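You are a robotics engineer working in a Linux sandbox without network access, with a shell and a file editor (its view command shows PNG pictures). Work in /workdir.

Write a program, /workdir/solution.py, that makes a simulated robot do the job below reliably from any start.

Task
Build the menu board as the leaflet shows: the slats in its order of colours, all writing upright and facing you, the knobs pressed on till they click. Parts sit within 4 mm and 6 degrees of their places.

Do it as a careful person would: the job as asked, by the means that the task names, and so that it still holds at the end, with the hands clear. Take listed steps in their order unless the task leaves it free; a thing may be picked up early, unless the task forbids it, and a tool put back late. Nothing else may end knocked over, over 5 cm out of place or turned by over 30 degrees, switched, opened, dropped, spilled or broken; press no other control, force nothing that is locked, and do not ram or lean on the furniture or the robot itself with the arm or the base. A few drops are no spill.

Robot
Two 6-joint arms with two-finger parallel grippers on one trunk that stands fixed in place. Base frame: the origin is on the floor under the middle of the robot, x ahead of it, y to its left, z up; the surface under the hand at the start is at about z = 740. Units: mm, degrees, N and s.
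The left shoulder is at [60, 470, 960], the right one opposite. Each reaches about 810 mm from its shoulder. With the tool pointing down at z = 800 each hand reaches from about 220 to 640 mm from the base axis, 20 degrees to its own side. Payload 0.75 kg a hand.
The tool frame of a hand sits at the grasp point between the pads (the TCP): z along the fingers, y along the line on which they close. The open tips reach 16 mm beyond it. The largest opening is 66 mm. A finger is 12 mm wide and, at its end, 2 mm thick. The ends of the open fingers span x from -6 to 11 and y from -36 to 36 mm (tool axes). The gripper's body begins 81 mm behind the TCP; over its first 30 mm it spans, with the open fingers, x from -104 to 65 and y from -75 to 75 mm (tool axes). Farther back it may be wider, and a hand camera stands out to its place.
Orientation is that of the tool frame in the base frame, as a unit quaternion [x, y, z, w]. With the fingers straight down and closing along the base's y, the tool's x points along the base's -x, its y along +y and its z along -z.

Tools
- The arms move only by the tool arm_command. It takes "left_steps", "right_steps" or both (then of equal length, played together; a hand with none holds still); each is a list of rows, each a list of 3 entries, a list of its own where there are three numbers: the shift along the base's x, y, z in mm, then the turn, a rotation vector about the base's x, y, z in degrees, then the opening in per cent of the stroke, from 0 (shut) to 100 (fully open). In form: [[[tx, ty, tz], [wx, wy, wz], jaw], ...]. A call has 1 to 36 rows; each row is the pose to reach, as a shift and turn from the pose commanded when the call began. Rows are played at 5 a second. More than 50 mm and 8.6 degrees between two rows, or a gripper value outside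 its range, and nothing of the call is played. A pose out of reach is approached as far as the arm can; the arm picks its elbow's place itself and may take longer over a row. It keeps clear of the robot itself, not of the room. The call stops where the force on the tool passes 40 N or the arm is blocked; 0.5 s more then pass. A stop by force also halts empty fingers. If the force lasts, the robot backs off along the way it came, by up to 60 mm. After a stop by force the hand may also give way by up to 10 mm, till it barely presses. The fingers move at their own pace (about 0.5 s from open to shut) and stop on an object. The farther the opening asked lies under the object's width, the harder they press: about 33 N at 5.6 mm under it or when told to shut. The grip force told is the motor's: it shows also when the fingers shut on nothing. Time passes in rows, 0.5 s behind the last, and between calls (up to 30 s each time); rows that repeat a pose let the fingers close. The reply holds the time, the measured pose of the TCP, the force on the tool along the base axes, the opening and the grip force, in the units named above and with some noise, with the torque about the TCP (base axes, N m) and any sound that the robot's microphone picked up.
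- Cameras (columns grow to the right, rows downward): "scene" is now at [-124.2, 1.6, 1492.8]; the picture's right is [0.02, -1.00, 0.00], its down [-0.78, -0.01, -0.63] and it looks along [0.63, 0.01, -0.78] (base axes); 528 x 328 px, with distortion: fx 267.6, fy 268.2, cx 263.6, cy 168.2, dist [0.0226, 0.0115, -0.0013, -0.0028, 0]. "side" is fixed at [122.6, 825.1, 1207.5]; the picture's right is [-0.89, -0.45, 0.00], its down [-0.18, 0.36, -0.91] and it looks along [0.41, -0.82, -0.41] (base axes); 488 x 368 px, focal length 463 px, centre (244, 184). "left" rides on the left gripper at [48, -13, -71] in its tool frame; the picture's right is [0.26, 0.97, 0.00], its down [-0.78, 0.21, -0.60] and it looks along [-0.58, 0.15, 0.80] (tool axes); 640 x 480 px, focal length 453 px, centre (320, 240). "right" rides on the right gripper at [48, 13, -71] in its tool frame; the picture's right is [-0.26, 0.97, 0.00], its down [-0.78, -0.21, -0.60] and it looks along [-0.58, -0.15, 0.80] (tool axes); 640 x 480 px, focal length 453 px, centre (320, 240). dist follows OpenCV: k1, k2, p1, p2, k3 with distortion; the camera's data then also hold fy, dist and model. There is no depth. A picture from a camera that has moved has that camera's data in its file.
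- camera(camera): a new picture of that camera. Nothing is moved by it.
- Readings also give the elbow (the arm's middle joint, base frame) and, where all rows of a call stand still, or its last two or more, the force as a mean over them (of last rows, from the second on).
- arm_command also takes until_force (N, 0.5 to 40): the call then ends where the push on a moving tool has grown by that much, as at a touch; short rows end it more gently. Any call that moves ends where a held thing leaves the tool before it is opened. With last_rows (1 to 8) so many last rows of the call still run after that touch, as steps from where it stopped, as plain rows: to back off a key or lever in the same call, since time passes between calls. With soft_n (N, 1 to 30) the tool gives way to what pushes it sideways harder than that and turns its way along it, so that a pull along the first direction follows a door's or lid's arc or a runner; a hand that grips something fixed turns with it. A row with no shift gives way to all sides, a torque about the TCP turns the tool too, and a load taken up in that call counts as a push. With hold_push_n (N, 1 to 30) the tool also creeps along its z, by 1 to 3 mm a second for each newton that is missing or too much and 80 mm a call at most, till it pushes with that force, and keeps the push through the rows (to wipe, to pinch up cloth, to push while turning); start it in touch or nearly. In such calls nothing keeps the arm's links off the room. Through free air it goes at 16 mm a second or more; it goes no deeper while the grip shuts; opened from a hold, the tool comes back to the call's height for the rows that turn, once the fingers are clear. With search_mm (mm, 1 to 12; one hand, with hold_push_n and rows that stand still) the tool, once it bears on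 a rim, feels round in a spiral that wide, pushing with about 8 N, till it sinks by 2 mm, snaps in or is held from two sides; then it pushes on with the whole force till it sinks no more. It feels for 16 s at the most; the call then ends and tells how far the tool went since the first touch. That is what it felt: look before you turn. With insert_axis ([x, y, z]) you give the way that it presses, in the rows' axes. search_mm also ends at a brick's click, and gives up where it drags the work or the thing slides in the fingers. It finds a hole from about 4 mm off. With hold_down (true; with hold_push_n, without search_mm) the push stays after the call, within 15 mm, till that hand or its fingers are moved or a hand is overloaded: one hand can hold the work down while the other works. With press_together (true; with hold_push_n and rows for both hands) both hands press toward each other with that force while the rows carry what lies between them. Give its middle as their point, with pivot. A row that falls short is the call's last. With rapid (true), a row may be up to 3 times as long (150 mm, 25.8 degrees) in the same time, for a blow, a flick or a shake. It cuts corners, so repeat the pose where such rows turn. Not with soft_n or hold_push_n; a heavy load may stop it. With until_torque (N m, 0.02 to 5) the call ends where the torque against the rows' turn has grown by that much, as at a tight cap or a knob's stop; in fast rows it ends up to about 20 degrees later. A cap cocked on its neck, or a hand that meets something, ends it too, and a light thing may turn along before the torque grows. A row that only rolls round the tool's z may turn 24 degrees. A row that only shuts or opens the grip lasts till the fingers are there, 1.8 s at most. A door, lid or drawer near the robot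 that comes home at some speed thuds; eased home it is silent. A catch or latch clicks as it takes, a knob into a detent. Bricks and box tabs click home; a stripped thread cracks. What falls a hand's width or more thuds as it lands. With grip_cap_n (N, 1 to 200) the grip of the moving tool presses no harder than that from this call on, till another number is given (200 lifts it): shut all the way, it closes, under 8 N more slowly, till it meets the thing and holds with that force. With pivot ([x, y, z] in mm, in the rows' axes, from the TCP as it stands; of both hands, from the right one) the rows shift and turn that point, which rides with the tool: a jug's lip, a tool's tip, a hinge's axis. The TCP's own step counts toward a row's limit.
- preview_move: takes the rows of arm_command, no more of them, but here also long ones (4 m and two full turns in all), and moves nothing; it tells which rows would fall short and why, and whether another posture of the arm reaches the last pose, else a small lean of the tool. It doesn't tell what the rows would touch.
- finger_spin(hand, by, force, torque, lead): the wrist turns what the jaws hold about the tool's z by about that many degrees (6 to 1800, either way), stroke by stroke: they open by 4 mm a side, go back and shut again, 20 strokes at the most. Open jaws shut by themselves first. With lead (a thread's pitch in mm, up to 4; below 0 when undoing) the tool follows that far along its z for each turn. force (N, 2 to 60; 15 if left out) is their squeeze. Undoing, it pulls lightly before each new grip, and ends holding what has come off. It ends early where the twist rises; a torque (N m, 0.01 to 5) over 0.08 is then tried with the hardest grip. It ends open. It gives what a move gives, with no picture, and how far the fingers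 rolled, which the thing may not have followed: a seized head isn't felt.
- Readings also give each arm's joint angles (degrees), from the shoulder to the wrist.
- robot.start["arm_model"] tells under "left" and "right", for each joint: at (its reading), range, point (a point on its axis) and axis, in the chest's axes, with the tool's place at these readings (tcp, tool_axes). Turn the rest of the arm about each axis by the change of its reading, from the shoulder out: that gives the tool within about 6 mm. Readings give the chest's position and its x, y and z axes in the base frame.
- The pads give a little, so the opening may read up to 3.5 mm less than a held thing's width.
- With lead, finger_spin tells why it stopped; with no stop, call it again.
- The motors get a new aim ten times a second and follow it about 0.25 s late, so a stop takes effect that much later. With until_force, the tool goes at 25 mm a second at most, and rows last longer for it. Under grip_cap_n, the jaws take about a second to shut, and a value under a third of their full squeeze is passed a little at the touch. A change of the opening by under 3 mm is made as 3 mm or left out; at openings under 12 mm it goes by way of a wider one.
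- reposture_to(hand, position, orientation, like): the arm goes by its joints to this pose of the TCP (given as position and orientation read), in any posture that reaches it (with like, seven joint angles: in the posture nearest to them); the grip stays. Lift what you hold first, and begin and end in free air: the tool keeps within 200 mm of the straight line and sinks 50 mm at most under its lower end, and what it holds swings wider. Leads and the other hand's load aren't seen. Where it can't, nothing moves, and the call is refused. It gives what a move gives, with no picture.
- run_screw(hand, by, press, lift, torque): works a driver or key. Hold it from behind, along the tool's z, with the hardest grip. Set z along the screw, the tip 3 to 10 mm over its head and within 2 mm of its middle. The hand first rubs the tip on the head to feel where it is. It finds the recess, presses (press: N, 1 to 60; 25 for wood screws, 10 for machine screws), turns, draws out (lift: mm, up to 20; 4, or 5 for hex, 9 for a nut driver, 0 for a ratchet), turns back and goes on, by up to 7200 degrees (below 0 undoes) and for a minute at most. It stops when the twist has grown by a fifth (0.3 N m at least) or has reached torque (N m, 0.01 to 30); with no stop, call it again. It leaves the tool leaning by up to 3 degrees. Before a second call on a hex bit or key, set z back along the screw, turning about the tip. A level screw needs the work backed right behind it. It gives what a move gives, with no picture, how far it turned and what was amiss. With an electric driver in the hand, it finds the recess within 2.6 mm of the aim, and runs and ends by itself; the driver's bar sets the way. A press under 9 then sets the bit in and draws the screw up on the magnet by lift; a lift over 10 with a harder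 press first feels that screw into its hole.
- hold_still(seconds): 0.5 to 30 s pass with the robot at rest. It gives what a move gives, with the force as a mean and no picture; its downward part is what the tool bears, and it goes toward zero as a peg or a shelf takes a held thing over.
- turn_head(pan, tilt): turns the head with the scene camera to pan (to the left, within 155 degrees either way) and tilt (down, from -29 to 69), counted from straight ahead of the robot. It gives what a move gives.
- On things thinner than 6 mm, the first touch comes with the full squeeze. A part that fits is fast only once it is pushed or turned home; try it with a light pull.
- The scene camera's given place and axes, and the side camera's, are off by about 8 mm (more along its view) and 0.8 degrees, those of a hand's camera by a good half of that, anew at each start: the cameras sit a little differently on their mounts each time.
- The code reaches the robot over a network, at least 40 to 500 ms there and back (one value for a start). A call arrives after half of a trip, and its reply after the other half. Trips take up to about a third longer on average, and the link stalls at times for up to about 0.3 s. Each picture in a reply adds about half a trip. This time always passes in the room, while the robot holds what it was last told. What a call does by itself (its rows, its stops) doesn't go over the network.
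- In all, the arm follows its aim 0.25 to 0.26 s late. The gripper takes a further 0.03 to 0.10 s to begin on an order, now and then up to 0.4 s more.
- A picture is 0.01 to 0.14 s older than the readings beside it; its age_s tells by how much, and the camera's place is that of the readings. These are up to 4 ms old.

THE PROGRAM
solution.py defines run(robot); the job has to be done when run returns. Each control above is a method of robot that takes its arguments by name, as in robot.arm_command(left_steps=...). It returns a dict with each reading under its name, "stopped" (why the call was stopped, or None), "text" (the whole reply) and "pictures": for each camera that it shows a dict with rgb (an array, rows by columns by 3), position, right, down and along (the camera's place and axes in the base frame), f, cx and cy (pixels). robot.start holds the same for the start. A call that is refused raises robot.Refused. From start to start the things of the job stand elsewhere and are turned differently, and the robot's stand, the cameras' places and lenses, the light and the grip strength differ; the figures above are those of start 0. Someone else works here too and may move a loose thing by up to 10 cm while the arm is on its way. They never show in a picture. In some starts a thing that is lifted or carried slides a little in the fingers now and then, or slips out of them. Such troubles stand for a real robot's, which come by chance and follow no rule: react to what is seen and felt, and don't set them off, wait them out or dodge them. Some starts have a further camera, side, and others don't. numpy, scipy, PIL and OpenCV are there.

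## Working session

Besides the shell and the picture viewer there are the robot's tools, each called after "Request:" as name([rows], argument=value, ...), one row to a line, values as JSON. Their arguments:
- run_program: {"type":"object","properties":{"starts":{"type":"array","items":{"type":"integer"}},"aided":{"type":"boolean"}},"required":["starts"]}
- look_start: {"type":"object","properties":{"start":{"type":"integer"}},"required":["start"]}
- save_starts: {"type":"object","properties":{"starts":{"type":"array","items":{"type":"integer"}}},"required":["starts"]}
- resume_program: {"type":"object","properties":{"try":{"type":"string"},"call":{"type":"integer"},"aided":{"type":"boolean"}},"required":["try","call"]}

Start 0 reads:
t: 0.0
left_position: [347.6, 61.5, 1019.9]
left_orientation: [0.003, 1.0, 0.01, -0.007]
left_ft_force: [0.2, -1.0, 0.1]
left_wrist_torque: [0.05, -0.02, 0.02]
left_finger_gap: 65.9
left_grasp_force: 0.0
left_joint angles: [54.8, 31.2, 0.0, 52.3, 0.1, 97.9, 54.5]
left_elbow: [179.2, 301.0, 1186.1]
right_position: [400.4, -274.2, 1003.7]
right_orientation: [-0.002, 1.0, -0.005, -0.01]
right_ft_force: [-0.2, 0.1, -0.6]
right_wrist_torque: [0.03, -0.03, 0.0]
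right_finger_gap: 65.9
right_grasp_force: 0.0
right_joint angles: [29.9, 8.0, 0.0, 90.7, 0.0, 82.6, 29.7]
right_elbow: [146.8, -420.0, 1249.0]
chest position: [0.3, 0.2, 960.0]
chest axes: [[1.0, -0.0002, 0.0], [0.0002, 1.0, 0.0], [0.0, 0.0, 1.0]]
head pan, tilt: [1.0, 50.9]
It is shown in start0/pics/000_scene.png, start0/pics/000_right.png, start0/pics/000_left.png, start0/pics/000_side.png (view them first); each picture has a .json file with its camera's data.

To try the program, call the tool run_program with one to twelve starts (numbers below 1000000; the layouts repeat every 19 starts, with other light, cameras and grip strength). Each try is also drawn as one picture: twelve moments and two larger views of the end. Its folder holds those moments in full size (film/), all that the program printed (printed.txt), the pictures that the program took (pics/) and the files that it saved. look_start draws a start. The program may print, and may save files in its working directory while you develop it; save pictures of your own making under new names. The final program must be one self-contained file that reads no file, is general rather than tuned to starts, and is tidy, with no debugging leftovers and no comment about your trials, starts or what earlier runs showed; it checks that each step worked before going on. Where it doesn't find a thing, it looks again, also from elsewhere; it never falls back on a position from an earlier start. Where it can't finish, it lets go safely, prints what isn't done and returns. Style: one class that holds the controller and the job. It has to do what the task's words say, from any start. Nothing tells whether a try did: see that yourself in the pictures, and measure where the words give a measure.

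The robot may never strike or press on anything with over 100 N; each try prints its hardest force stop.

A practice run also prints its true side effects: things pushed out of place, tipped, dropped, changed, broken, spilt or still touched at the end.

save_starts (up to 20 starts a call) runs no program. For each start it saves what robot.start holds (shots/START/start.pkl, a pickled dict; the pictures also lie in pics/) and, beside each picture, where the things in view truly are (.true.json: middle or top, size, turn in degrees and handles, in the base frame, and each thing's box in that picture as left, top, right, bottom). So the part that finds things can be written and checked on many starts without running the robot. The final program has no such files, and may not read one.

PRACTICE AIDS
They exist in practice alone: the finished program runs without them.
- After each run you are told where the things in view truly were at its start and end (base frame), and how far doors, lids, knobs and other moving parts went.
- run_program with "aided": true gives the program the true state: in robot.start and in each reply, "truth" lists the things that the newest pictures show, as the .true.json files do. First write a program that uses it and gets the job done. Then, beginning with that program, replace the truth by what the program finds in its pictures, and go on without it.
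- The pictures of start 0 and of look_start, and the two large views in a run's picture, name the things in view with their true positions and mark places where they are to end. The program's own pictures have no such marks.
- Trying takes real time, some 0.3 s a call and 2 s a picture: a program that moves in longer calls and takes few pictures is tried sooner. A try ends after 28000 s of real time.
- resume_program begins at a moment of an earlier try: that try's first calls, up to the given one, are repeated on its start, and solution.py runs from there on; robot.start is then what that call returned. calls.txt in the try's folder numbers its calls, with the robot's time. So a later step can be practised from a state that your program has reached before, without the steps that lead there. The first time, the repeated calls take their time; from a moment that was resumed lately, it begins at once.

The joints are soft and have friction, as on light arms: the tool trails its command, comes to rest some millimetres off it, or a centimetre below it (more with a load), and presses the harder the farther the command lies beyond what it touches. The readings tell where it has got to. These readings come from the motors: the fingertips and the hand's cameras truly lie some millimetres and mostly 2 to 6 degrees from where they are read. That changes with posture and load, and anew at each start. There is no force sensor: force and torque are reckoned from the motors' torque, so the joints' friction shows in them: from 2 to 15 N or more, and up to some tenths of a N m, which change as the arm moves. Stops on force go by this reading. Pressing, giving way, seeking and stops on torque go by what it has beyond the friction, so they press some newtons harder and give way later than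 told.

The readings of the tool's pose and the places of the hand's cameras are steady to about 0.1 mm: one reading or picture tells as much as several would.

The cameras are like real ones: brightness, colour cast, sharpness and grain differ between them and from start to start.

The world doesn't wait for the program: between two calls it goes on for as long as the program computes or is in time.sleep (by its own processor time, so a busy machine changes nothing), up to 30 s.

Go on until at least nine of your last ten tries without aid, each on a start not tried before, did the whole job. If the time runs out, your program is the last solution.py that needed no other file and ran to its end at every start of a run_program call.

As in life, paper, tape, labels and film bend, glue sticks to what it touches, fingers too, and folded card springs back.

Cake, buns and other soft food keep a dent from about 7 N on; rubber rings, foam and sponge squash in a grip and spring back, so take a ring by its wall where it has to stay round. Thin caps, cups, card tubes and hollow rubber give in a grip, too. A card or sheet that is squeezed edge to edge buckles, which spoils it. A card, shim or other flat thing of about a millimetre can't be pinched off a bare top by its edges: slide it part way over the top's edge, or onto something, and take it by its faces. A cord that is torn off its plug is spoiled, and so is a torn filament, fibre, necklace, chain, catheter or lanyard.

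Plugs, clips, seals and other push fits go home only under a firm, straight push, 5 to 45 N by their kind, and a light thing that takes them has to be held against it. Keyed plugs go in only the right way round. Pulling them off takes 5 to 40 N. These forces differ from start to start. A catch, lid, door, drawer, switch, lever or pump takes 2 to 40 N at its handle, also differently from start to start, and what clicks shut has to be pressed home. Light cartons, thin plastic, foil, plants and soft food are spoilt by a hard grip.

```bash
cd /workdir; ls -laR . | head -50; cat start0/pics/*.json; nproc; free -g; python3 -c "import cv2, scipy, numpy; print(cv2.__version__, scipy.__version__, numpy.__version__)"
```

```text
.:
total 16
drwxr-xr-x  4 agent agent 4096 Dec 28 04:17 .
drwxr-xr-x 22 root  root  4096 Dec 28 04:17 ..
drwxr-xr-x  2 agent agent 4096 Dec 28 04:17 pics
drwxr-xr-x  3 agent agent 4096 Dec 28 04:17 start0

./pics:
total 8
drwxr-xr-x 2 agent agent 4096 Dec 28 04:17 .
drwxr-xr-x 4 agent agent 4096 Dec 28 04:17 ..

./start0:
total 12
drwxr-xr-x 3 agent agent 4096 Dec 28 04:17 .
drwxr-xr-x 4 agent agent 4096 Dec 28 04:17 ..
drwxr-xr-x 2 agent agent 4096 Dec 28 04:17 pics

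./start0/pics:
total 1360
drwxr-xr-x 2 agent agent   4096 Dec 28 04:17 .
drwxr-xr-x 3 agent agent   4096 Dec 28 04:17 ..
-rw-r--r-- 1 agent agent    193 Jan  1  1970 000_left.json
-rw-r--r-- 1 agent agent 414518 Jan  1  1970 000_left.png
-rw-r--r-- 1 agent agent    198 Jan  1  1970 000_right.json
-rw-r--r-- 1 agent agent 359084 Jan  1  1970 000_right.png
-rw-r--r-- 1 agent agent    272 Jan  1  1970 000_scene.json
-rw-r--r-- 1 agent agent 255731 Jan  1  1970 000_scene.png
-rw-r--r-- 1 agent agent    196 Jan  1  1970 000_side.json
-rw-r--r-- 1 agent agent 330166 Jan  1  1970 000_side.png
{"position": [301.3, 47.6, 1090.8], "right": [-0.2494, 0.9681, 0.021], "down": [0.7849, 0.1894, 0.5899], "along": [0.5671, 0.1636, -0.8072], "f": 453.2, "cx": 320.0, "cy": 240.0, "age_s": 0.04}{"position": [353.3, -261.2, 1075.5], "right": [0.2532, 0.9673, -0.0151], "down": [0.7867, -0.1968, 0.5851], "along": [0.563, -0.1601, -0.8108], "f": 453.2, "cx": 320.0, "cy": 240.0, "age_s": 0.018}{"position": [-124.2, 1.6, 1492.8], "right": [0.018, -0.9998, 0.0], "down": [-0.7754, -0.014, -0.6313], "along": [0.6312, 0.0114, -0.7755], "f": 267.6, "cx": 263.6, "cy": 168.2, "fy": 268.2, "dist": [0.0226, 0.0115, -0.0013, -0.0028, 0], "model": "radial", "age_s": 0.047}{"position": [122.6, 825.1, 1207.5], "right": [-0.8918, -0.4524, 0.0], "down": [-0.1836, 0.3619, -0.914], "along": [0.4134, -0.8151, -0.4058], "f": 462.8, "cx": 244.0, "cy": 184.0, "age_s": 0.086}2
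               total        used        free      shared  buff/cache   available
Mem:               3           0           3           0           0           3
Swap:              0           0           0
4.12.0 1.16.1 2.3.5
```

View /workdir/start0/pics/000_scene.png

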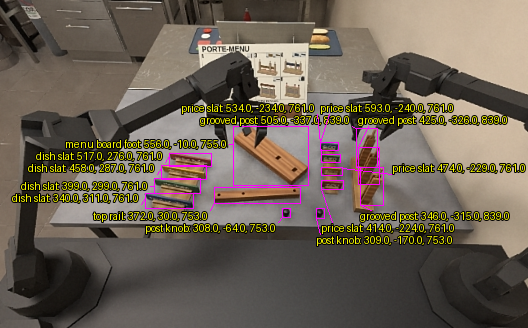

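View /workdir/start0/pics/000_right.png

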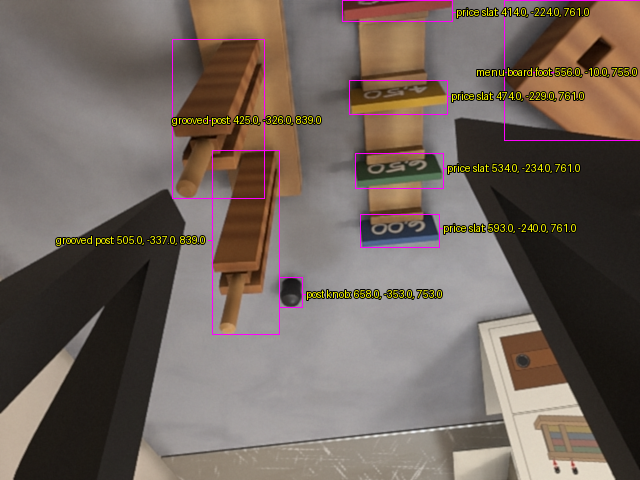

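View /workdir/start0/pics/000_left.png

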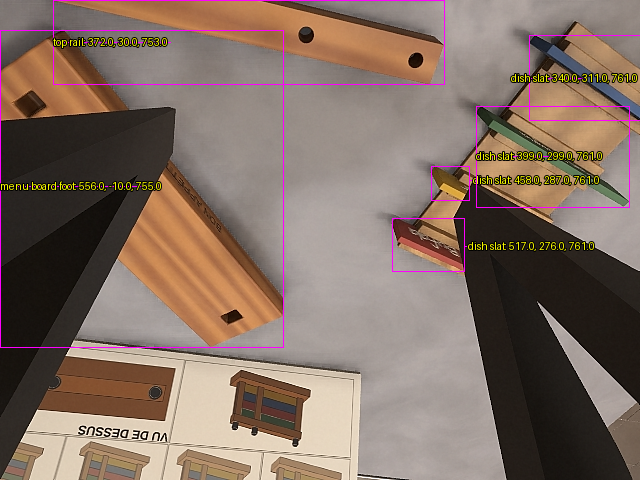

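View /workdir/start0/pics/000_side.png

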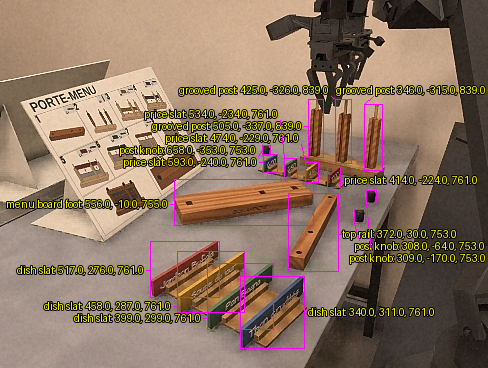

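Request:
save_starts(starts=[0,1,2,3,4,5,6,7,8,9,10,11,12,13,14,15,16,17,18])

```text
shots/0: start.pkl, pics/000_scene.true.json, pics/000_right.true.json, pics/000_left.true.json, pics/000_side.true.json
shots/1: start.pkl, pics/000_scene.true.json, pics/000_right.true.json, pics/000_left.true.json, pics/000_side.true.json
shots/2: start.pkl, pics/000_scene.true.json, pics/000_right.true.json, pics/000_left.true.json, pics/000_side.true.json
shots/3: start.pkl, pics/000_scene.true.json, pics/000_right.true.json, pics/000_left.true.json, pics/000_side.true.json
shots/4: start.pkl, pics/000_scene.true.json, pics/000_right.true.json, pics/000_left.true.json, pics/000_side.true.json
shots/5: start.pkl, pics/000_scene.true.json, pics/000_right.true.json, pics/000_left.true.json, pics/000_side.true.json
shots/6: start.pkl, pics/000_scene.true.json, pics/000_right.true.json, pics/000_left.true.json, pics/000_side.true.json
shots/7: start.pkl, pics/000_scene.true.json, pics/000_right.true.json, pics/000_left.true.json, pics/000_side.true.json
shots/8: start.pkl, pics/000_scene.true.json, pics/000_right.true.json, pics/000_left.true.json, pics/000_side.true.json
shots/9: start.pkl, pics/000_scene.true.json, pics/000_right.true.json, pics/000_left.true.json, pics/000_side.true.json
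shots/10: start.pkl, pics/000_scene.true.json, pics/000_right.true.json, pics/000_left.true.json, pics/000_side.true.json
shots/11: start.pkl, pics/000_scene.true.json, pics/000_right.true.json, pics/000_left.true.json, pics/000_side.true.json
shots/12: start.pkl, pics/000_scene.true.json, pics/000_right.true.json, pics/000_left.true.json, pics/000_side.true.json
shots/13: start.pkl, pics/000_scene.true.json, pics/000_right.true.json, pics/000_left.true.json, pics/000_side.true.json
shots/14: start.pkl, pics/000_scene.true.json, pics/000_right.true.json, pics/000_left.true.json, pics/000_side.true.json
shots/15: start.pkl, pics/000_scene.true.json, pics/000_right.true.json, pics/000_left.true.json, pics/000_side.true.json
shots/16: start.pkl, pics/000_scene.true.json, pics/000_right.true.json, pics/000_left.true.json, pics/000_side.true.json
shots/17: start.pkl, pics/000_scene.true.json, pics/000_right.true.json, pics/000_left.true.json, pics/000_side.true.json
shots/18: start.pkl, pics/000_scene.true.json, pics/000_right.true.json, pics/000_left.true.json, pics/000_side.true.json
```

```bash
cd /workdir; ls -la shots/0 shots/0/pics; cat shots/0/pics/000_scene.true.json; echo; python3 -c "
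import pickle
s=pickle.load(open('shots/0/start.pkl','rb'))
for k,v in s.items():
    if k=='pictures':
        for c,p in v.items(): print(c,{a:(b if a!='rgb' else b.shape) for a,b in p.items()})
    else: print(k,':',v)
"
```

```text
shots/0:
total 2852
drwxr-xr-x  3 agent agent    4096 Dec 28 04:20 .
drwxr-xr-x 21 agent agent    4096 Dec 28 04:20 ..
drwxr-xr-x  2 agent agent    4096 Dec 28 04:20 pics
-rw-r--r--  1 agent agent 2906736 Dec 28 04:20 start.pkl

shots/0/pics:
total 1372
drwxr-xr-x 2 agent agent   4096 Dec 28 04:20 .
drwxr-xr-x 3 agent agent   4096 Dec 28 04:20 ..
-rw-r--r-- 1 agent agent    193 Jan  1  1970 000_left.json
-rw-r--r-- 1 agent agent 425463 Jan  1  1970 000_left.png
-rw-r--r-- 1 agent agent   2449 Jan  1  1970 000_left.true.json
-rw-r--r-- 1 agent agent    198 Jan  1  1970 000_right.json
-rw-r--r-- 1 agent agent 361360 Jan  1  1970 000_right.png
-rw-r--r-- 1 agent agent   2508 Jan  1  1970 000_right.true.json
-rw-r--r-- 1 agent agent    272 Jan  1  1970 000_scene.json
-rw-r--r-- 1 agent agent 243117 Jan  1  1970 000_scene.png
-rw-r--r-- 1 agent agent   2718 Jan  1  1970 000_scene.true.json
-rw-r--r-- 1 agent agent    196 Jan  1  1970 000_side.json
-rw-r--r-- 1 agent agent 324863 Jan  1  1970 000_side.png
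-rw-r--r-- 1 agent agent   2745 Jan  1  1970 000_side.true.json
{"time_s": 0.0, "things": [{"name": "menu board foot", "centre": [556.0, -10.0, 755.0], "size": [300.0, 90.0, 30.0], "yaw": -134.0, "tilt": 0, "foot_top_z": [740.0, 770.0], "box": [233, 126, 308, 185]}, {"name": "grooved post", "centre": [346.0, -315.0, 839.0], "size": [24.0, 24.0, 186.0], "yaw": -98.0, "tilt": 0, "foot_top_z": [746.0, 932.0], "box": [360, 167, 383, 205]}, {"name": "grooved post", "centre": [425.0, -326.0, 839.0], "size": [24.0, 24.0, 186.0], "yaw": -98.0, "tilt": 0, "foot_top_z": [746.0, 932.0], "box": [358, 147, 379, 184]}, {"name": "grooved post", "centre": [505.0, -337.0, 839.0], "size": [24.0, 24.0, 186.0], "yaw": -98.0, "tilt": 0, "foot_top_z": [746.0, 932.0], "box": [356, 128, 377, 167]}, {"name": "dish slat", "centre": [458.0, 287.0, 761.0], "size": [155.0, 6.0, 32.0], "yaw": -101.0, "tilt": 0, "foot_top_z": [745.0, 777.0], "box": [161, 165, 206, 179]}, {"name": "dish slat", "centre": [340.0, 311.0, 761.0], "size": [155.0, 6.0, 32.0], "yaw": -101.0, "tilt": 0, "foot_top_z": [745.0, 777.0], "box": [145, 193, 193, 208]}, {"name": "dish slat", "centre": [517.0, 276.0, 761.0], "size": [155.0, 6.0, 32.0], "yaw": -101.0, "tilt": 0, "foot_top_z": [745.0, 777.0], "box": [169, 153, 211, 166]}, {"name": "dish slat", "centre": [399.0, 299.0, 761.0], "size": [155.0, 6.0, 32.0], "yaw": -101.0, "tilt": 0, "foot_top_z": [745.0, 777.0], "box": [154, 178, 200, 193]}, {"name": "price slat", "centre": [474.0, -229.0, 761.0], "size": [65.0, 6.0, 32.0], "yaw": -95.0, "tilt": 0, "foot_top_z": [745.0, 777.0], "box": [321, 167, 342, 175]}, {"name": "price slat", "centre": [593.0, -240.0, 761.0], "size": [65.0, 6.0, 32.0], "yaw": -95.0, "tilt": 0, "foot_top_z": [745.0, 777.0], "box": [320, 142, 338, 150]}, {"name":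 "price slat", "centre": [414.0, -224.0, 761.0], "size": [65.0, 6.0, 32.0], "yaw": -95.0, "tilt": 0, "foot_top_z": [745.0, 777.0], "box": [321, 180, 343, 189]}, {"name": "price slat", "centre": [534.0, -234.0, 761.0], "size": [65.0, 6.0, 32.0], "yaw": -95.0, "tilt": 0, "foot_top_z": [745.0, 777.0], "box": [321, 154, 340, 162]}, {"name": "top rail", "centre": [372.0, 30.0, 753.0], "size": [280.0, 28.0, 26.0], "yaw": 95.0, "tilt": 0, "foot_top_z": [740.0, 766.0], "box": [214, 187, 300, 203]}, {"name": "post knob", "centre": [658.0, -353.0, 753.0], "size": [23.0, 23.0, 26.0], "yaw": -168.0, "tilt": 0, "foot_top_z": [740.0, 765.0]}, {"name": "post knob", "centre": [308.0, -64.0, 753.0], "size": [23.0, 23.0, 26.0], "yaw": 155.0, "tilt": 0, "foot_top_z": [740.0, 765.0], "box": [282, 208, 290, 217]}, {"name": "post knob", "centre": [309.0, -170.0, 753.0], "size": [23.0, 23.0, 26.0], "yaw": -25.0, "tilt": 0, "foot_top_z": [740.0, 765.0], "box": [316, 208, 324, 218]}]}
stopped : None
text : t: 0.0
left_position: [347.6, 61.5, 1019.9]
left_orientation: [0.003, 1.0, 0.01, -0.007]
left_ft_force: [0.2, -1.0, 0.1]
left_wrist_torque: [0.05, -0.02, 0.02]
left_finger_gap: 65.9
left_grasp_force: 0.0
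left_joint angles: [54.8, 31.2, 0.0, 52.3, 0.1, 97.9, 54.5]
left_elbow: [179.2, 301.0, 1186.1]
right_position: [400.4, -274.2, 1003.7]
right_orientation: [-0.002, 1.0, -0.005, -0.01]
right_ft_force: [-0.2, 0.1, -0.6]
right_wrist_torque: [0.03, -0.03, 0.0]
right_finger_gap: 65.9
right_grasp_force: 0.0
right_joint angles: [29.9, 8.0, 0.0, 90.7, 0.0, 82.6, 29.7]
right_elbow: [146.8, -420.0, 1249.0]
chest position: [0.3, 0.2, 960.0]
chest axes: [[1.0, -0.0002, 0.0], [0.0002, 1.0, 0.0], [0.0, 0.0, 1.0]]
head pan, tilt: [1.0, 50.9]
t : 0.0
left_position : [347.6, 61.5, 1019.9]
left_orientation : [0.003, 1.0, 0.01, -0.007]
left_ft_force : [0.2, -1.0, 0.1]
left_wrist_torque : [0.05, -0.02, 0.02]
left_finger_gap : 65.9
left_grasp_force : 0.0
left_joint angles : [54.8, 31.2, 0.0, 52.3, 0.1, 97.9, 54.5]
left_elbow : [179.2, 301.0, 1186.1]
right_position : [400.4, -274.2, 1003.7]
right_orientation : [-0.002, 1.0, -0.005, -0.01]
right_ft_force : [-0.2, 0.1, -0.6]
right_wrist_torque : [0.03, -0.03, 0.0]
right_finger_gap : 65.9
right_grasp_force : 0.0
right_joint angles : [29.9, 8.0, 0.0, 90.7, 0.0, 82.6, 29.7]
right_elbow : [146.8, -420.0, 1249.0]
chest position : [0.3, 0.2, 960.0]
chest axes : [[1.0, -0.0002, 0.0], [0.0002, 1.0, 0.0], [0.0, 0.0, 1.0]]
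head pan, tilt : [1.0, 50.9]
scene {'position': array([-124.2,    1.6, 1492.8]), 'right': array([ 0.018 , -0.9998,  0.    ]), 'down': array([-0.7754, -0.014 , -0.6313]), 'along': array([ 0.6312,  0.0114, -0.7755]), 'f': 267.6, 'cx': 263.6, 'cy': 168.2, 'fy': 268.2, 'dist': array([ 0.0226,  0.0115, -0.0013, -0.0028,  0.    ]), 'model': 'radial', 'age_s': 0.047, 'rgb': (328, 528, 3)}
right {'position': array([ 353.3, -261.2, 1075.5]), 'right': array([ 0.2532,  0.9673, -0.0151]), 'down': array([ 0.7867, -0.1968,  0.5851]), 'along': array([ 0.563 , -0.1601, -0.8108]), 'f': 453.2, 'cx': 320.0, 'cy': 240.0, 'age_s': 0.018, 'rgb': (480, 640, 3)}
left {'position': array([ 301.3,   47.6, 1090.8]), 'right': array([-0.2494,  0.9681,  0.021 ]), 'down': array([0.7849, 0.1894, 0.5899]), 'along': array([ 0.5671,  0.1636, -0.8072]), 'f': 453.2, 'cx': 320.0, 'cy': 240.0, 'age_s': 0.04, 'rgb': (480, 640, 3)}
side {'position': array([ 122.6,  825.1, 1207.5]), 'right': array([-0.8918, -0.4524,  0.    ]), 'down': array([-0.1836,  0.3619, -0.914 ]), 'along': array([ 0.4134, -0.8151, -0.4058]), 'f': 462.8, 'cx': 244.0, 'cy': 184.0, 'age_s': 0.086, 'rgb': (368, 488, 3)}
arm_model : {'left': {'at': [54.83, 31.19, 0.0, 52.31, 0.07, 97.88, 54.48], 'range': [[-175.0, 175.0], [-104.0, 70.0], [0.0, 0.0], [2.0, 178.0], [-175.0, 175.0], [-105.0, 126.0], [-175.0, 175.0]], 'point': [[60.0, 470.0, -48.0], [60.0, 470.0, 0.0], [60.0, 470.0, 0.0], [178.8, 301.3, 225.8], [293.3, 138.9, 248.4], [350.5, 57.7, 259.7], [348.9, 59.7, 155.0]], 'axis': [[0.0, 0.0, -1.0], [0.8175, 0.5759, 0.0], [0.0, 0.0, 0.0], [0.8175, 0.5759, 0.0], [-0.5722, 0.8123, -0.1131], [0.8176, 0.5758, -0.0013], [0.015, -0.0191, 0.9997]], 'slides': [False, False, False, False, False, False, False], 'tcp': [347.6, 61.5, 60.0], 'tool_axes': [[-0.9999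, 0.0055, 0.0143], [0.0058, 0.9998, 0.019], [-0.0142, 0.0191, -0.9997]]}, 'right': {'at': [29.92, 7.99, 0.0, 90.69, 0.02, 82.58, 29.67], 'range': [[-175.0, 175.0], [-104.0, 70.0], [0.0, 0.0], [2.0, 178.0], [-175.0, 175.0], [-105.0, 126.0], [-175.0, 175.0]], 'point': [[60.0, -470.0, -48.0], [60.0, -470.0, 0.0], [60.0, -470.0, 0.0], [147.3, -419.8, 288.8], [318.6, -321.2, 258.6], [404.3, -271.9, 243.5], [402.3, -273.0, 138.8]], 'axis': [[0.0, 0.0, 1.0], [-0.4988, 0.8667, 0.0], [0.0, 0.0, 0.0], [-0.4988, 0.8667, 0.0], [0.8568, 0.4931, -0.1509], [-0.4988, 0.8667, 0.0004], [-0.0193, -0.0106, -0.9998]], 'slides': [False, False, False, False, False, False, False], 'tcp': [400.5, -274.0, 43.8], 'tool_axes': [[-0.9998, -0.0034, 0.0185], [-0.0036, 0.9999, -0.0105], [-0.0185, -0.0106, -0.9998]]}}
```

```bash
cd /workdir; mkdir -p dev; cat > dev/sheet.py <<'E'
import cv2, numpy as np, sys
def sheet(files, out, cols=3, scale=1.0, labels=None):
    ims=[]
    for i,f in enumerate(files):
        im=cv2.imread(f) if isinstance(f,str) else f
        if im is None: continue
        im=cv2.resize(im,None,fx=scale,fy=scale,interpolation=cv2.INTER_CUBIC if scale>1 else cv2.INTER_AREA)
        t=labels[i] if labels else (f if isinstance(f,str) else str(i))
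        cv2.putText(im,t[-40:],(4,14),0,0.45,(0,255,255),1)
        ims.append(im)
    h=max(i.shape[0] for i in ims); w=max(i.shape[1] for i in ims)
    rows=(len(ims)+cols-1)//cols
    S=np.zeros((rows*h,cols*w,3),np.uint8)
    for k,im in enumerate(ims):
        S[k//cols*h:k//cols*h+im.shape[0],k%cols*w:k%cols*w+im.shape[1]]=im
    cv2.imwrite(out,S)
if __name__=='__main__':
    sheet(sys.argv[4:],sys.argv[1],int(sys.argv[2]),float(sys.argv[3]))
E
python3 dev/sheet.py dev/a.png 3 1 $(for i in 0 1 2 3 4 5 6 7 8; do echo shots/$i/pics/000_scene.png; done)
python3 dev/sheet.py dev/b.png 3 1 $(for i in 9 10 11 12 13 14 15 16 17 18; do echo shots/$i/pics/000_scene.png; done)
python3 - <<'E'
import json,pickle,numpy as np
for s in range(19):
    st=pickle.load(open(f'shots/{s}/start.pkl','rb'))
    T={}
    for c in st['pictures']:
        for t in json.load(open(f'shots/{s}/pics/000_{c}.true.json'))['things']:
            T[(t['name'],tuple(t['centre']))]=t
    print('== start',s,list(st['pictures']),st['left_position'],st['right_position'],st['chest position'],st['head pan, tilt'], st['pictures']['scene']['rgb'].shape, st['pictures']['scene']['f'], st['pictures']['left']['f'])
    by={}
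    for k,t in T.items(): by.setdefault(t['name'],[]).append(t)
    for n,l in by.items():
        print('  ',n,l[0]['size'],[(*[int(x) for x in t['centre']],int(t['yaw'])) for t in l])
E
```

```text
== start 0 ['scene', 'right', 'left', 'side'] [347.6, 61.5, 1019.9] [400.4, -274.2, 1003.7] [0.3, 0.2, 960.0] [1.0, 50.9] (328, 528, 3) 267.6 453.2
   menu board foot [300.0, 90.0, 30.0] [(556, -10, 755, -134)]
   grooved post [24.0, 24.0, 186.0] [(346, -315, 839, -98), (425, -326, 839, -98), (505, -337, 839, -98)]
   dish slat [155.0, 6.0, 32.0] [(458, 287, 761, -101), (340, 311, 761, -101), (517, 276, 761, -101), (399, 299, 761, -101)]
   price slat [65.0, 6.0, 32.0] [(474, -229, 761, -95), (593, -240, 761, -95), (414, -224, 761, -95), (534, -234, 761, -95)]
   top rail [280.0, 28.0, 26.0] [(372, 30, 753, 95)]
   post knob [23.0, 23.0, 26.0] [(658, -353, 753, -168), (308, -64, 753, 155), (309, -170, 753, -25)]
== start 1 ['scene', 'right', 'left', 'side'] [276.1, 85.0, 1077.9] [321.2, -147.5, 1061.2] [-0.2, 0.2, 960.1] [-10.9, 54.9] (328, 528, 3) 205.2 453.2
   menu board foot [300.0, 90.0, 30.0] [(489, -10, 755, -96)]
   grooved post [24.0, 24.0, 186.0] [(469, -324, 839, -97), (549, -334, 839, -97), (628, -344, 839, -97)]
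   dish slat [155.0, 6.0, 32.0] [(447, 352, 761, -93), (327, 357, 761, -93), (506, 349, 761, -93), (387, 355, 761, -93)]
   price slat [65.0, 6.0, 32.0] [(410, -232, 761, -83), (529, -217, 761, -83), (350, -240, 761, -83), (469, -225, 761, -83)]
   top rail [280.0, 28.0, 26.0] [(249, 256, 753, -83)]
   post knob [23.0, 23.0, 26.0] [(381, -38, 753, -160), (393, 113, 753, 53), (305, -406, 753, -129)]
== start 2 ['scene', 'right', 'left', 'side'] [333.3, 117.4, 1003.3] [376.1, -180.4, 984.1] [-0.1, 0.2, 959.9] [-11.8, 50.1] (328, 528, 3) 263.3 453.2
   menu board foot [300.0, 90.0, 30.0] [(567, -58, 755, 65)]
   grooved post [24.0, 24.0, 186.0] [(452, -409, 839, -95), (531, -415, 839, -95), (611, -422, 839, -95)]
   dish slat [155.0, 6.0, 32.0] [(489, 313, 761, -75), (374, 282, 761, -75), (547, 329, 761, -75), (432, 297, 761, -75)]
   price slat [65.0, 6.0, 32.0] [(554, -287, 761, -103), (672, -313, 761, -103), (496, -274, 761, -103), (613, -300, 761, -103)]
   top rail [280.0, 28.0, 26.0] [(285, 106, 753, 92)]
   post knob [23.0, 23.0, 26.0] [(370, -65, 753, 42), (383, -145, 753, -6), (433, -101, 753, -163)]
== start 3 ['scene', 'right', 'left', 'side'] [343.5, 82.0, 996.9] [332.7, -252.6, 1077.5] [0.1, 0.1, 959.8] [7.5, 48.1] (328, 528, 3) 273.3 453.2
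   menu board foot [300.0, 90.0, 30.0] [(531, 21, 755, -67)]
   grooved post [24.0, 24.0, 186.0] [(293, -332, 839, -89), (373, -330, 839, -89), (453, -328, 839, -89)]
   dish slat [155.0, 6.0, 32.0] [(435, 326, 761, -53), (339, 253, 761, -53), (482, 362, 761, -53), (387, 290, 761, -53)]
   price slat [65.0, 6.0, 32.0] [(357, -187, 761, -91), (477, -189, 761, -91), (297, -186, 761, -91), (417, -188, 761, -91)]
   top rail [280.0, 28.0, 26.0] [(353, 3, 753, 82)]
   post knob [23.0, 23.0, 26.0] [(478, -438, 753, -141), (599, -211, 753, -12), (353, -424, 753, 130)]
== start 4 ['scene', 'right', 'left', 'side'] [340.4, 93.0, 1031.9] [390.1, -247.8, 1043.0] [-0.1, -0.0, 959.9] [7.1, 60.4] (328, 528, 3) 211.4 453.2
   menu board foot [300.0, 90.0, 30.0] [(530, 4, 755, 131)]
   grooved post [24.0, 24.0, 186.0] [(380, -363, 839, -89), (460, -361, 839, -89), (540, -359, 839, -89)]
   dish slat [155.0, 6.0, 32.0] [(529, 301, 761, -72), (414, 265, 761, -72), (586, 319, 761, -72), (471, 283, 761, -72)]
   price slat [65.0, 6.0, 32.0] [(508, -208, 761, -101), (626, -232, 761, -101), (449, -196, 761, -101), (567, -220, 761, -101)]
   top rail [280.0, 28.0, 26.0] [(360, -36, 753, -88)]
   post knob [23.0, 23.0, 26.0] [(311, -5, 753, 109), (326, -233, 753, 139), (302, -379, 753, -46)]
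== start 5 ['scene', 'right', 'left', 'side'] [279.3, 76.2, 1064.5] [343.3, -237.4, 1019.5] [0.0, 0.2, 959.9] [11.1, 49.0] (328, 528, 3) 238.1 453.2
   menu board foot [300.0, 90.0, 30.0] [(464, 28, 755, 65)]
   grooved post [24.0, 24.0, 186.0] [(416, -303, 839, -95), (496, -310, 839, -95), (575, -317, 839, -95)]
   dish slat [155.0, 6.0, 32.0] [(405, 341, 761, -97), (286, 355, 761, -97), (465, 334, 761, -97), (346, 348, 761, -97)]
   price slat [65.0, 6.0, 32.0] [(347, -215, 761, -90), (467, -215, 761, -90), (287, -215, 761, -90), (407, -215, 761, -90)]
   top rail [280.0, 28.0, 26.0] [(308, -25, 753, -97)]
   post knob [23.0, 23.0, 26.0] [(217, -47, 753, -7), (230, -334, 753, -104), (241, -155, 753, 72)]
== start 6 ['scene', 'right', 'left', 'side'] [342.1, 85.8, 984.5] [358.2, -215.0, 1048.6] [0.0, 0.2, 960.0] [5.5, 50.4] (328, 528, 3) 263.2 453.2
   menu board foot [300.0, 90.0, 30.0] [(494, -25, 755, -111)]
   grooved post [24.0, 24.0, 186.0] [(390, -386, 839, -79), (469, -371, 839, -79), (548, -356, 839, -79)]
   dish slat [155.0, 6.0, 32.0] [(491, 314, 761, -70), (378, 273, 761, -70), (548, 334, 761, -70), (435, 294, 761, -70)]
   price slat [65.0, 6.0, 32.0] [(449, -240, 761, -96), (569, -253, 761, -96), (390, -234, 761, -96), (509, -247, 761, -96)]
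   top rail [280.0, 28.0, 26.0] [(296, 46, 753, -94)]
   post knob [23.0, 23.0, 26.0] [(358, 64, 753, 108), (302, -346, 753, -172), (261, -364, 753, -101)]
== start 7 ['scene', 'right', 'left', 'side'] [280.6, 71.1, 1067.5] [359.0, -213.5, 1014.5] [0.1, -0.2, 959.9] [7.2, 52.7] (328, 528, 3) 272.3 453.2
   menu board foot [300.0, 90.0, 30.0] [(547, 38, 755, 65)]
   grooved post [24.0, 24.0, 186.0] [(444, -302, 839, -89), (524, -301, 839, -89), (604, -300, 839, -89)]
   dish slat [155.0, 6.0, 32.0] [(494, 315, 761, -84), (375, 304, 761, -84), (554, 321, 761, -84), (435, 310, 761, -84)]
   price slat [65.0, 6.0, 32.0] [(466, -188, 761, -99), (585, -207, 761, -99), (407, -179, 761, -99), (525, -198, 761, -99)]
   top rail [280.0, 28.0, 26.0] [(296, 161, 753, -92)]
   post knob [23.0, 23.0, 26.0] [(443, -419, 753, 178), (360, -339, 753, 23), (341, -404, 753, -64)]
== start 8 ['scene', 'right', 'left', 'side'] [282.6, 64.7, 1049.3] [382.8, -305.4, 1000.4] [0.0, -0.0, 960.2] [5.4, 43.7] (328, 528, 3) 221.0 453.2
   menu board foot [300.0, 90.0, 30.0] [(480, -45, 755, -70)]
   grooved post [24.0, 24.0, 186.0] [(495, -397, 839, -79), (574, -382, 839, -79), (652, -367, 839, -79)]
   dish slat [155.0, 6.0, 32.0] [(611, 308, 761, -66), (501, 260, 761, -66), (666, 333, 761, -66), (556, 284, 761, -66)]
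   price slat [65.0, 6.0, 32.0] [(431, -255, 761, -89), (551, -254, 761, -89), (371, -256, 761, -89), (491, -254, 761, -89)]
   top rail [280.0, 28.0, 26.0] [(336, -18, 753, 88)]
   post knob [23.0, 23.0, 26.0] [(345, -346, 753, -127), (367, -392, 753, -92), (403, -488, 753, -1)]
== start 9 ['scene', 'right', 'left', 'side'] [285.9, 43.2, 1044.8] [455.8, -336.3, 1018.1] [-0.1, -0.0, 959.9] [4.7, 44.8] (328, 528, 3) 237.8 453.2
   menu board foot [300.0, 90.0, 30.0] [(491, -12, 755, 48)]
   grooved post [24.0, 24.0, 186.0] [(283, -385, 839, -86), (363, -379, 839, -86), (443, -374, 839, -86)]
   dish slat [155.0, 6.0, 32.0] [(432, 247, 761, -80), (314, 226, 761, -80), (491, 258, 761, -80), (373, 236, 761, -80)]
   price slat [65.0, 6.0, 32.0] [(359, -251, 761, -79), (477, -228, 761, -79), (300, -263, 761, -79), (418, -240, 761, -79)]
   top rail [280.0, 28.0, 26.0] [(317, -40, 753, -90)]
   post knob [23.0, 23.0, 26.0] [(255, -68, 753, 125), (607, -304, 753, -96), (420, -466, 753, -2)]
== start 10 ['scene', 'right', 'left', 'side'] [335.5, 111.2, 1033.6] [354.5, -221.3, 1016.1] [0.0, 0.2, 960.2] [-14.7, 55.4] (328, 528, 3) 218.7 453.2
   menu board foot [300.0, 90.0, 30.0] [(540, -105, 755, -180)]
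   grooved post [24.0, 24.0, 186.0] [(405, -319, 839, -92), (485, -323, 839, -92), (565, -326, 839, -92)]
   dish slat [155.0, 6.0, 32.0] [(597, 310, 761, -99), (478, 329, 761, -99), (656, 300, 761, -99), (538, 319, 761, -99)]
   price slat [65.0, 6.0, 32.0] [(464, -210, 761, -91), (584, -211, 761, -91), (404, -209, 761, -91), (524, -210, 761, -91)]
   top rail [280.0, 28.0, 26.0] [(528, 134, 753, 159)]
   post knob [23.0, 23.0, 26.0] [(639, -233, 753, 158), (310, -369, 753, 33), (312, -196, 753, 65)]
== start 11 ['scene', 'right', 'left', 'side'] [328.3, 132.7, 1039.9] [389.3, -265.5, 1010.2] [0.0, 0.1, 959.8] [-4.3, 48.8] (328, 528, 3) 263.3 453.2
   menu board foot [300.0, 90.0, 30.0] [(455, 41, 755, -83)]
   grooved post [24.0, 24.0, 186.0] [(273, -311, 839, -118), (344, -348, 839, -118), (415, -385, 839, -118)]
   dish slat [155.0, 6.0, 32.0] [(364, 296, 761, -94), (245, 305, 761, -94), (424, 292, 761, -94), (305, 300, 761, -94)]
   price slat [65.0, 6.0, 32.0] [(423, -208, 761, -86), (542, -199, 761, -86), (363, -213, 761, -86), (483, -204, 761, -86)]
   top rail [280.0, 28.0, 26.0] [(296, 17, 753, 90)]
   post knob [23.0, 23.0, 26.0] [(286, -225, 753, -89), (221, -68, 753, 93), (356, -77, 753, -38)]
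== start 12 ['scene', 'right', 'left', 'side'] [350.4, 40.6, 1006.0] [394.0, -297.6, 1046.9] [-0.1, -0.1, 960.1] [2.4, 56.5] (328, 528, 3) 226.1 453.2
   menu board foot [300.0, 90.0, 30.0] [(523, -32, 755, 77)]
   grooved post [24.0, 24.0, 186.0] [(433, -418, 839, -87), (513, -413, 839, -87), (593, -409, 839, -87)]
   dish slat [155.0, 6.0, 32.0] [(403, 265, 761, -65), (294, 215, 761, -65), (457, 290, 761, -65), (348, 240, 761, -65)]
   price slat [65.0, 6.0, 32.0] [(408, -303, 761, -99), (527, -320, 761, -99), (349, -294, 761, -99), (467, -312, 761, -99)]
   top rail [280.0, 28.0, 26.0] [(302, -48, 753, -116)]
   post knob [23.0, 23.0, 26.0] [(286, -406, 753, -127), (273, -455, 753, 111), (252, -342, 753, -110)]
== start 13 ['scene', 'right', 'left', 'side'] [389.9, 148.1, 958.9] [358.5, -214.1, 1031.4] [0.0, -0.0, 960.0] [10.4, 57.5] (328, 528, 3) 254.2 453.2
   menu board foot [300.0, 90.0, 30.0] [(496, 82, 755, -141)]
   grooved post [24.0, 24.0, 186.0] [(349, -331, 839, -87), (429, -327, 839, -87), (509, -323, 839, -87)]
   dish slat [155.0, 6.0, 32.0] [(399, 356, 761, -73), (284, 321, 761, -73), (456, 374, 761, -73), (342, 338, 761, -73)]
   price slat [65.0, 6.0, 32.0] [(434, -148, 761, -82), (553, -131, 761, -82), (375, -156, 761, -82), (494, -139, 761, -82)]
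   top rail [280.0, 28.0, 26.0] [(307, 58, 753, 89)]
   post knob [23.0, 23.0, 26.0] [(250, -7, 753, 163), (257, 70, 753, 140), (459, -447, 753, -38)]
== start 14 ['scene', 'right', 'left', 'side'] [345.0, 74.5, 983.6] [441.9, -331.4, 1004.4] [-0.0, 0.1, 960.1] [-9.7, 61.1] (328, 528, 3) 233.8 453.2
   menu board foot [300.0, 90.0, 30.0] [(442, -4, 755, -95)]
   grooved post [24.0, 24.0, 186.0] [(274, -356, 839, -88), (354, -352, 839, -88), (434, -349, 839, -88)]
   dish slat [155.0, 6.0, 32.0] [(377, 276, 761, -73), (263, 241, 761, -73), (435, 293, 761, -73), (320, 258, 761, -73)]
   price slat [65.0, 6.0, 32.0] [(380, -242, 761, -82), (499, -226, 761, -82), (321, -250, 761, -82), (440, -234, 761, -82)]
   top rail [280.0, 28.0, 26.0] [(238, -58, 753, 80)]
   post knob [23.0, 23.0, 26.0] [(379, -456, 753, -68), (345, -103, 753, -130), (289, -486, 753, -34)]
== start 15 ['scene', 'right', 'left', 'side'] [287.3, -17.7, 958.0] [353.8, -379.4, 1077.7] [-0.3, 0.0, 959.8] [-9.2, 58.9] (328, 528, 3) 205.4 453.2
   menu board foot [300.0, 90.0, 30.0] [(379, -63, 755, -7)]
   grooved post [24.0, 24.0, 186.0] [(360, -480, 839, -87), (440, -477, 839, -87), (520, -473, 839, -87)]
   dish slat [155.0, 6.0, 32.0] [(469, 167, 761, -91), (349, 169, 761, -91), (529, 165, 761, -91), (409, 168, 761, -91)]
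   price slat [65.0, 6.0, 32.0] [(437, -347, 761, -82), (556, -329, 761, -82), (378, -356, 761, -82), (496, -338, 761, -82)]
   top rail [280.0, 28.0, 26.0] [(613, -117, 753, 100)]
   post knob [23.0, 23.0, 26.0] [(452, -257, 753, -145), (325, -261, 753, 51), (261, -477, 753, 155)]
== start 16 ['scene', 'right', 'left', 'side'] [339.7, 96.4, 1020.8] [320.4, -149.6, 1049.4] [-0.2, 0.0, 960.0] [-2.2, 48.3] (328, 528, 3) 231.6 453.2
   menu board foot [300.0, 90.0, 30.0] [(531, -3, 755, -83)]
   grooved post [24.0, 24.0, 186.0] [(360, -293, 839, -93), (439, -298, 839, -93), (519, -302, 839, -93)]
   dish slat [155.0, 6.0, 32.0] [(503, 286, 761, -99), (385, 305, 761, -99), (563, 277, 761, -99), (444, 296, 761, -99)]
   price slat [65.0, 6.0, 32.0] [(447, -215, 761, -90), (567, -215, 761, -90), (387, -215, 761, -90), (507, -215, 761, -90)]
   top rail [280.0, 28.0, 26.0] [(377, 52, 753, 69)]
   post knob [23.0, 23.0, 26.0] [(288, -306, 753, -98), (470, -398, 753, 42), (415, -122, 753, 57)]
== start 17 ['scene', 'right', 'left', 'side'] [343.8, 78.0, 983.4] [314.0, -163.1, 1032.5] [0.1, 0.2, 959.9] [-5.3, 53.0] (328, 528, 3) 213.8 453.2
   menu board foot [300.0, 90.0, 30.0] [(524, 3, 755, 91)]
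   grooved post [24.0, 24.0, 186.0] [(341, -306, 839, -100), (420, -320, 839, -100), (499, -333, 839, -100)]
   dish slat [155.0, 6.0, 32.0] [(460, 301, 761, -112), (349, 347, 761, -112), (515, 278, 761, -112), (404, 324, 761, -112)]
   price slat [65.0, 6.0, 32.0] [(379, -216, 761, -87), (499, -210, 761, -87), (319, -218, 761, -87), (439, -213, 761, -87)]
   top rail [280.0, 28.0, 26.0] [(317, 28, 753, 91)]
   post knob [23.0, 23.0, 26.0] [(553, -443, 753, -2), (413, -3, 753, 51), (412, -67, 753, 46)]
== start 18 ['scene', 'right', 'left', 'side'] [346.3, 66.3, 1027.7] [391.9, -247.8, 990.6] [-0.0, 0.1, 960.0] [-4.1, 45.5] (328, 528, 3) 201.5 453.2
   menu board foot [300.0, 90.0, 30.0] [(531, -10, 755, 77)]
   grooved post [24.0, 24.0, 186.0] [(385, -373, 839, -112), (459, -403, 839, -112), (533, -433, 839, -112)]
   dish slat [155.0, 6.0, 32.0] [(466, 308, 761, -67), (356, 260, 761, -67), (521, 332, 761, -67), (411, 284, 761, -67)]
   price slat [65.0, 6.0, 32.0] [(363, -264, 761, -83), (482, -250, 761, -83), (303, -271, 761, -83), (422, -257, 761, -83)]
   top rail [280.0, 28.0, 26.0] [(323, -33, 753, -73)]
   post knob [23.0, 23.0, 26.0] [(253, -501, 753, -166), (313, -350, 753, 72), (421, -138, 753, -33)]
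```

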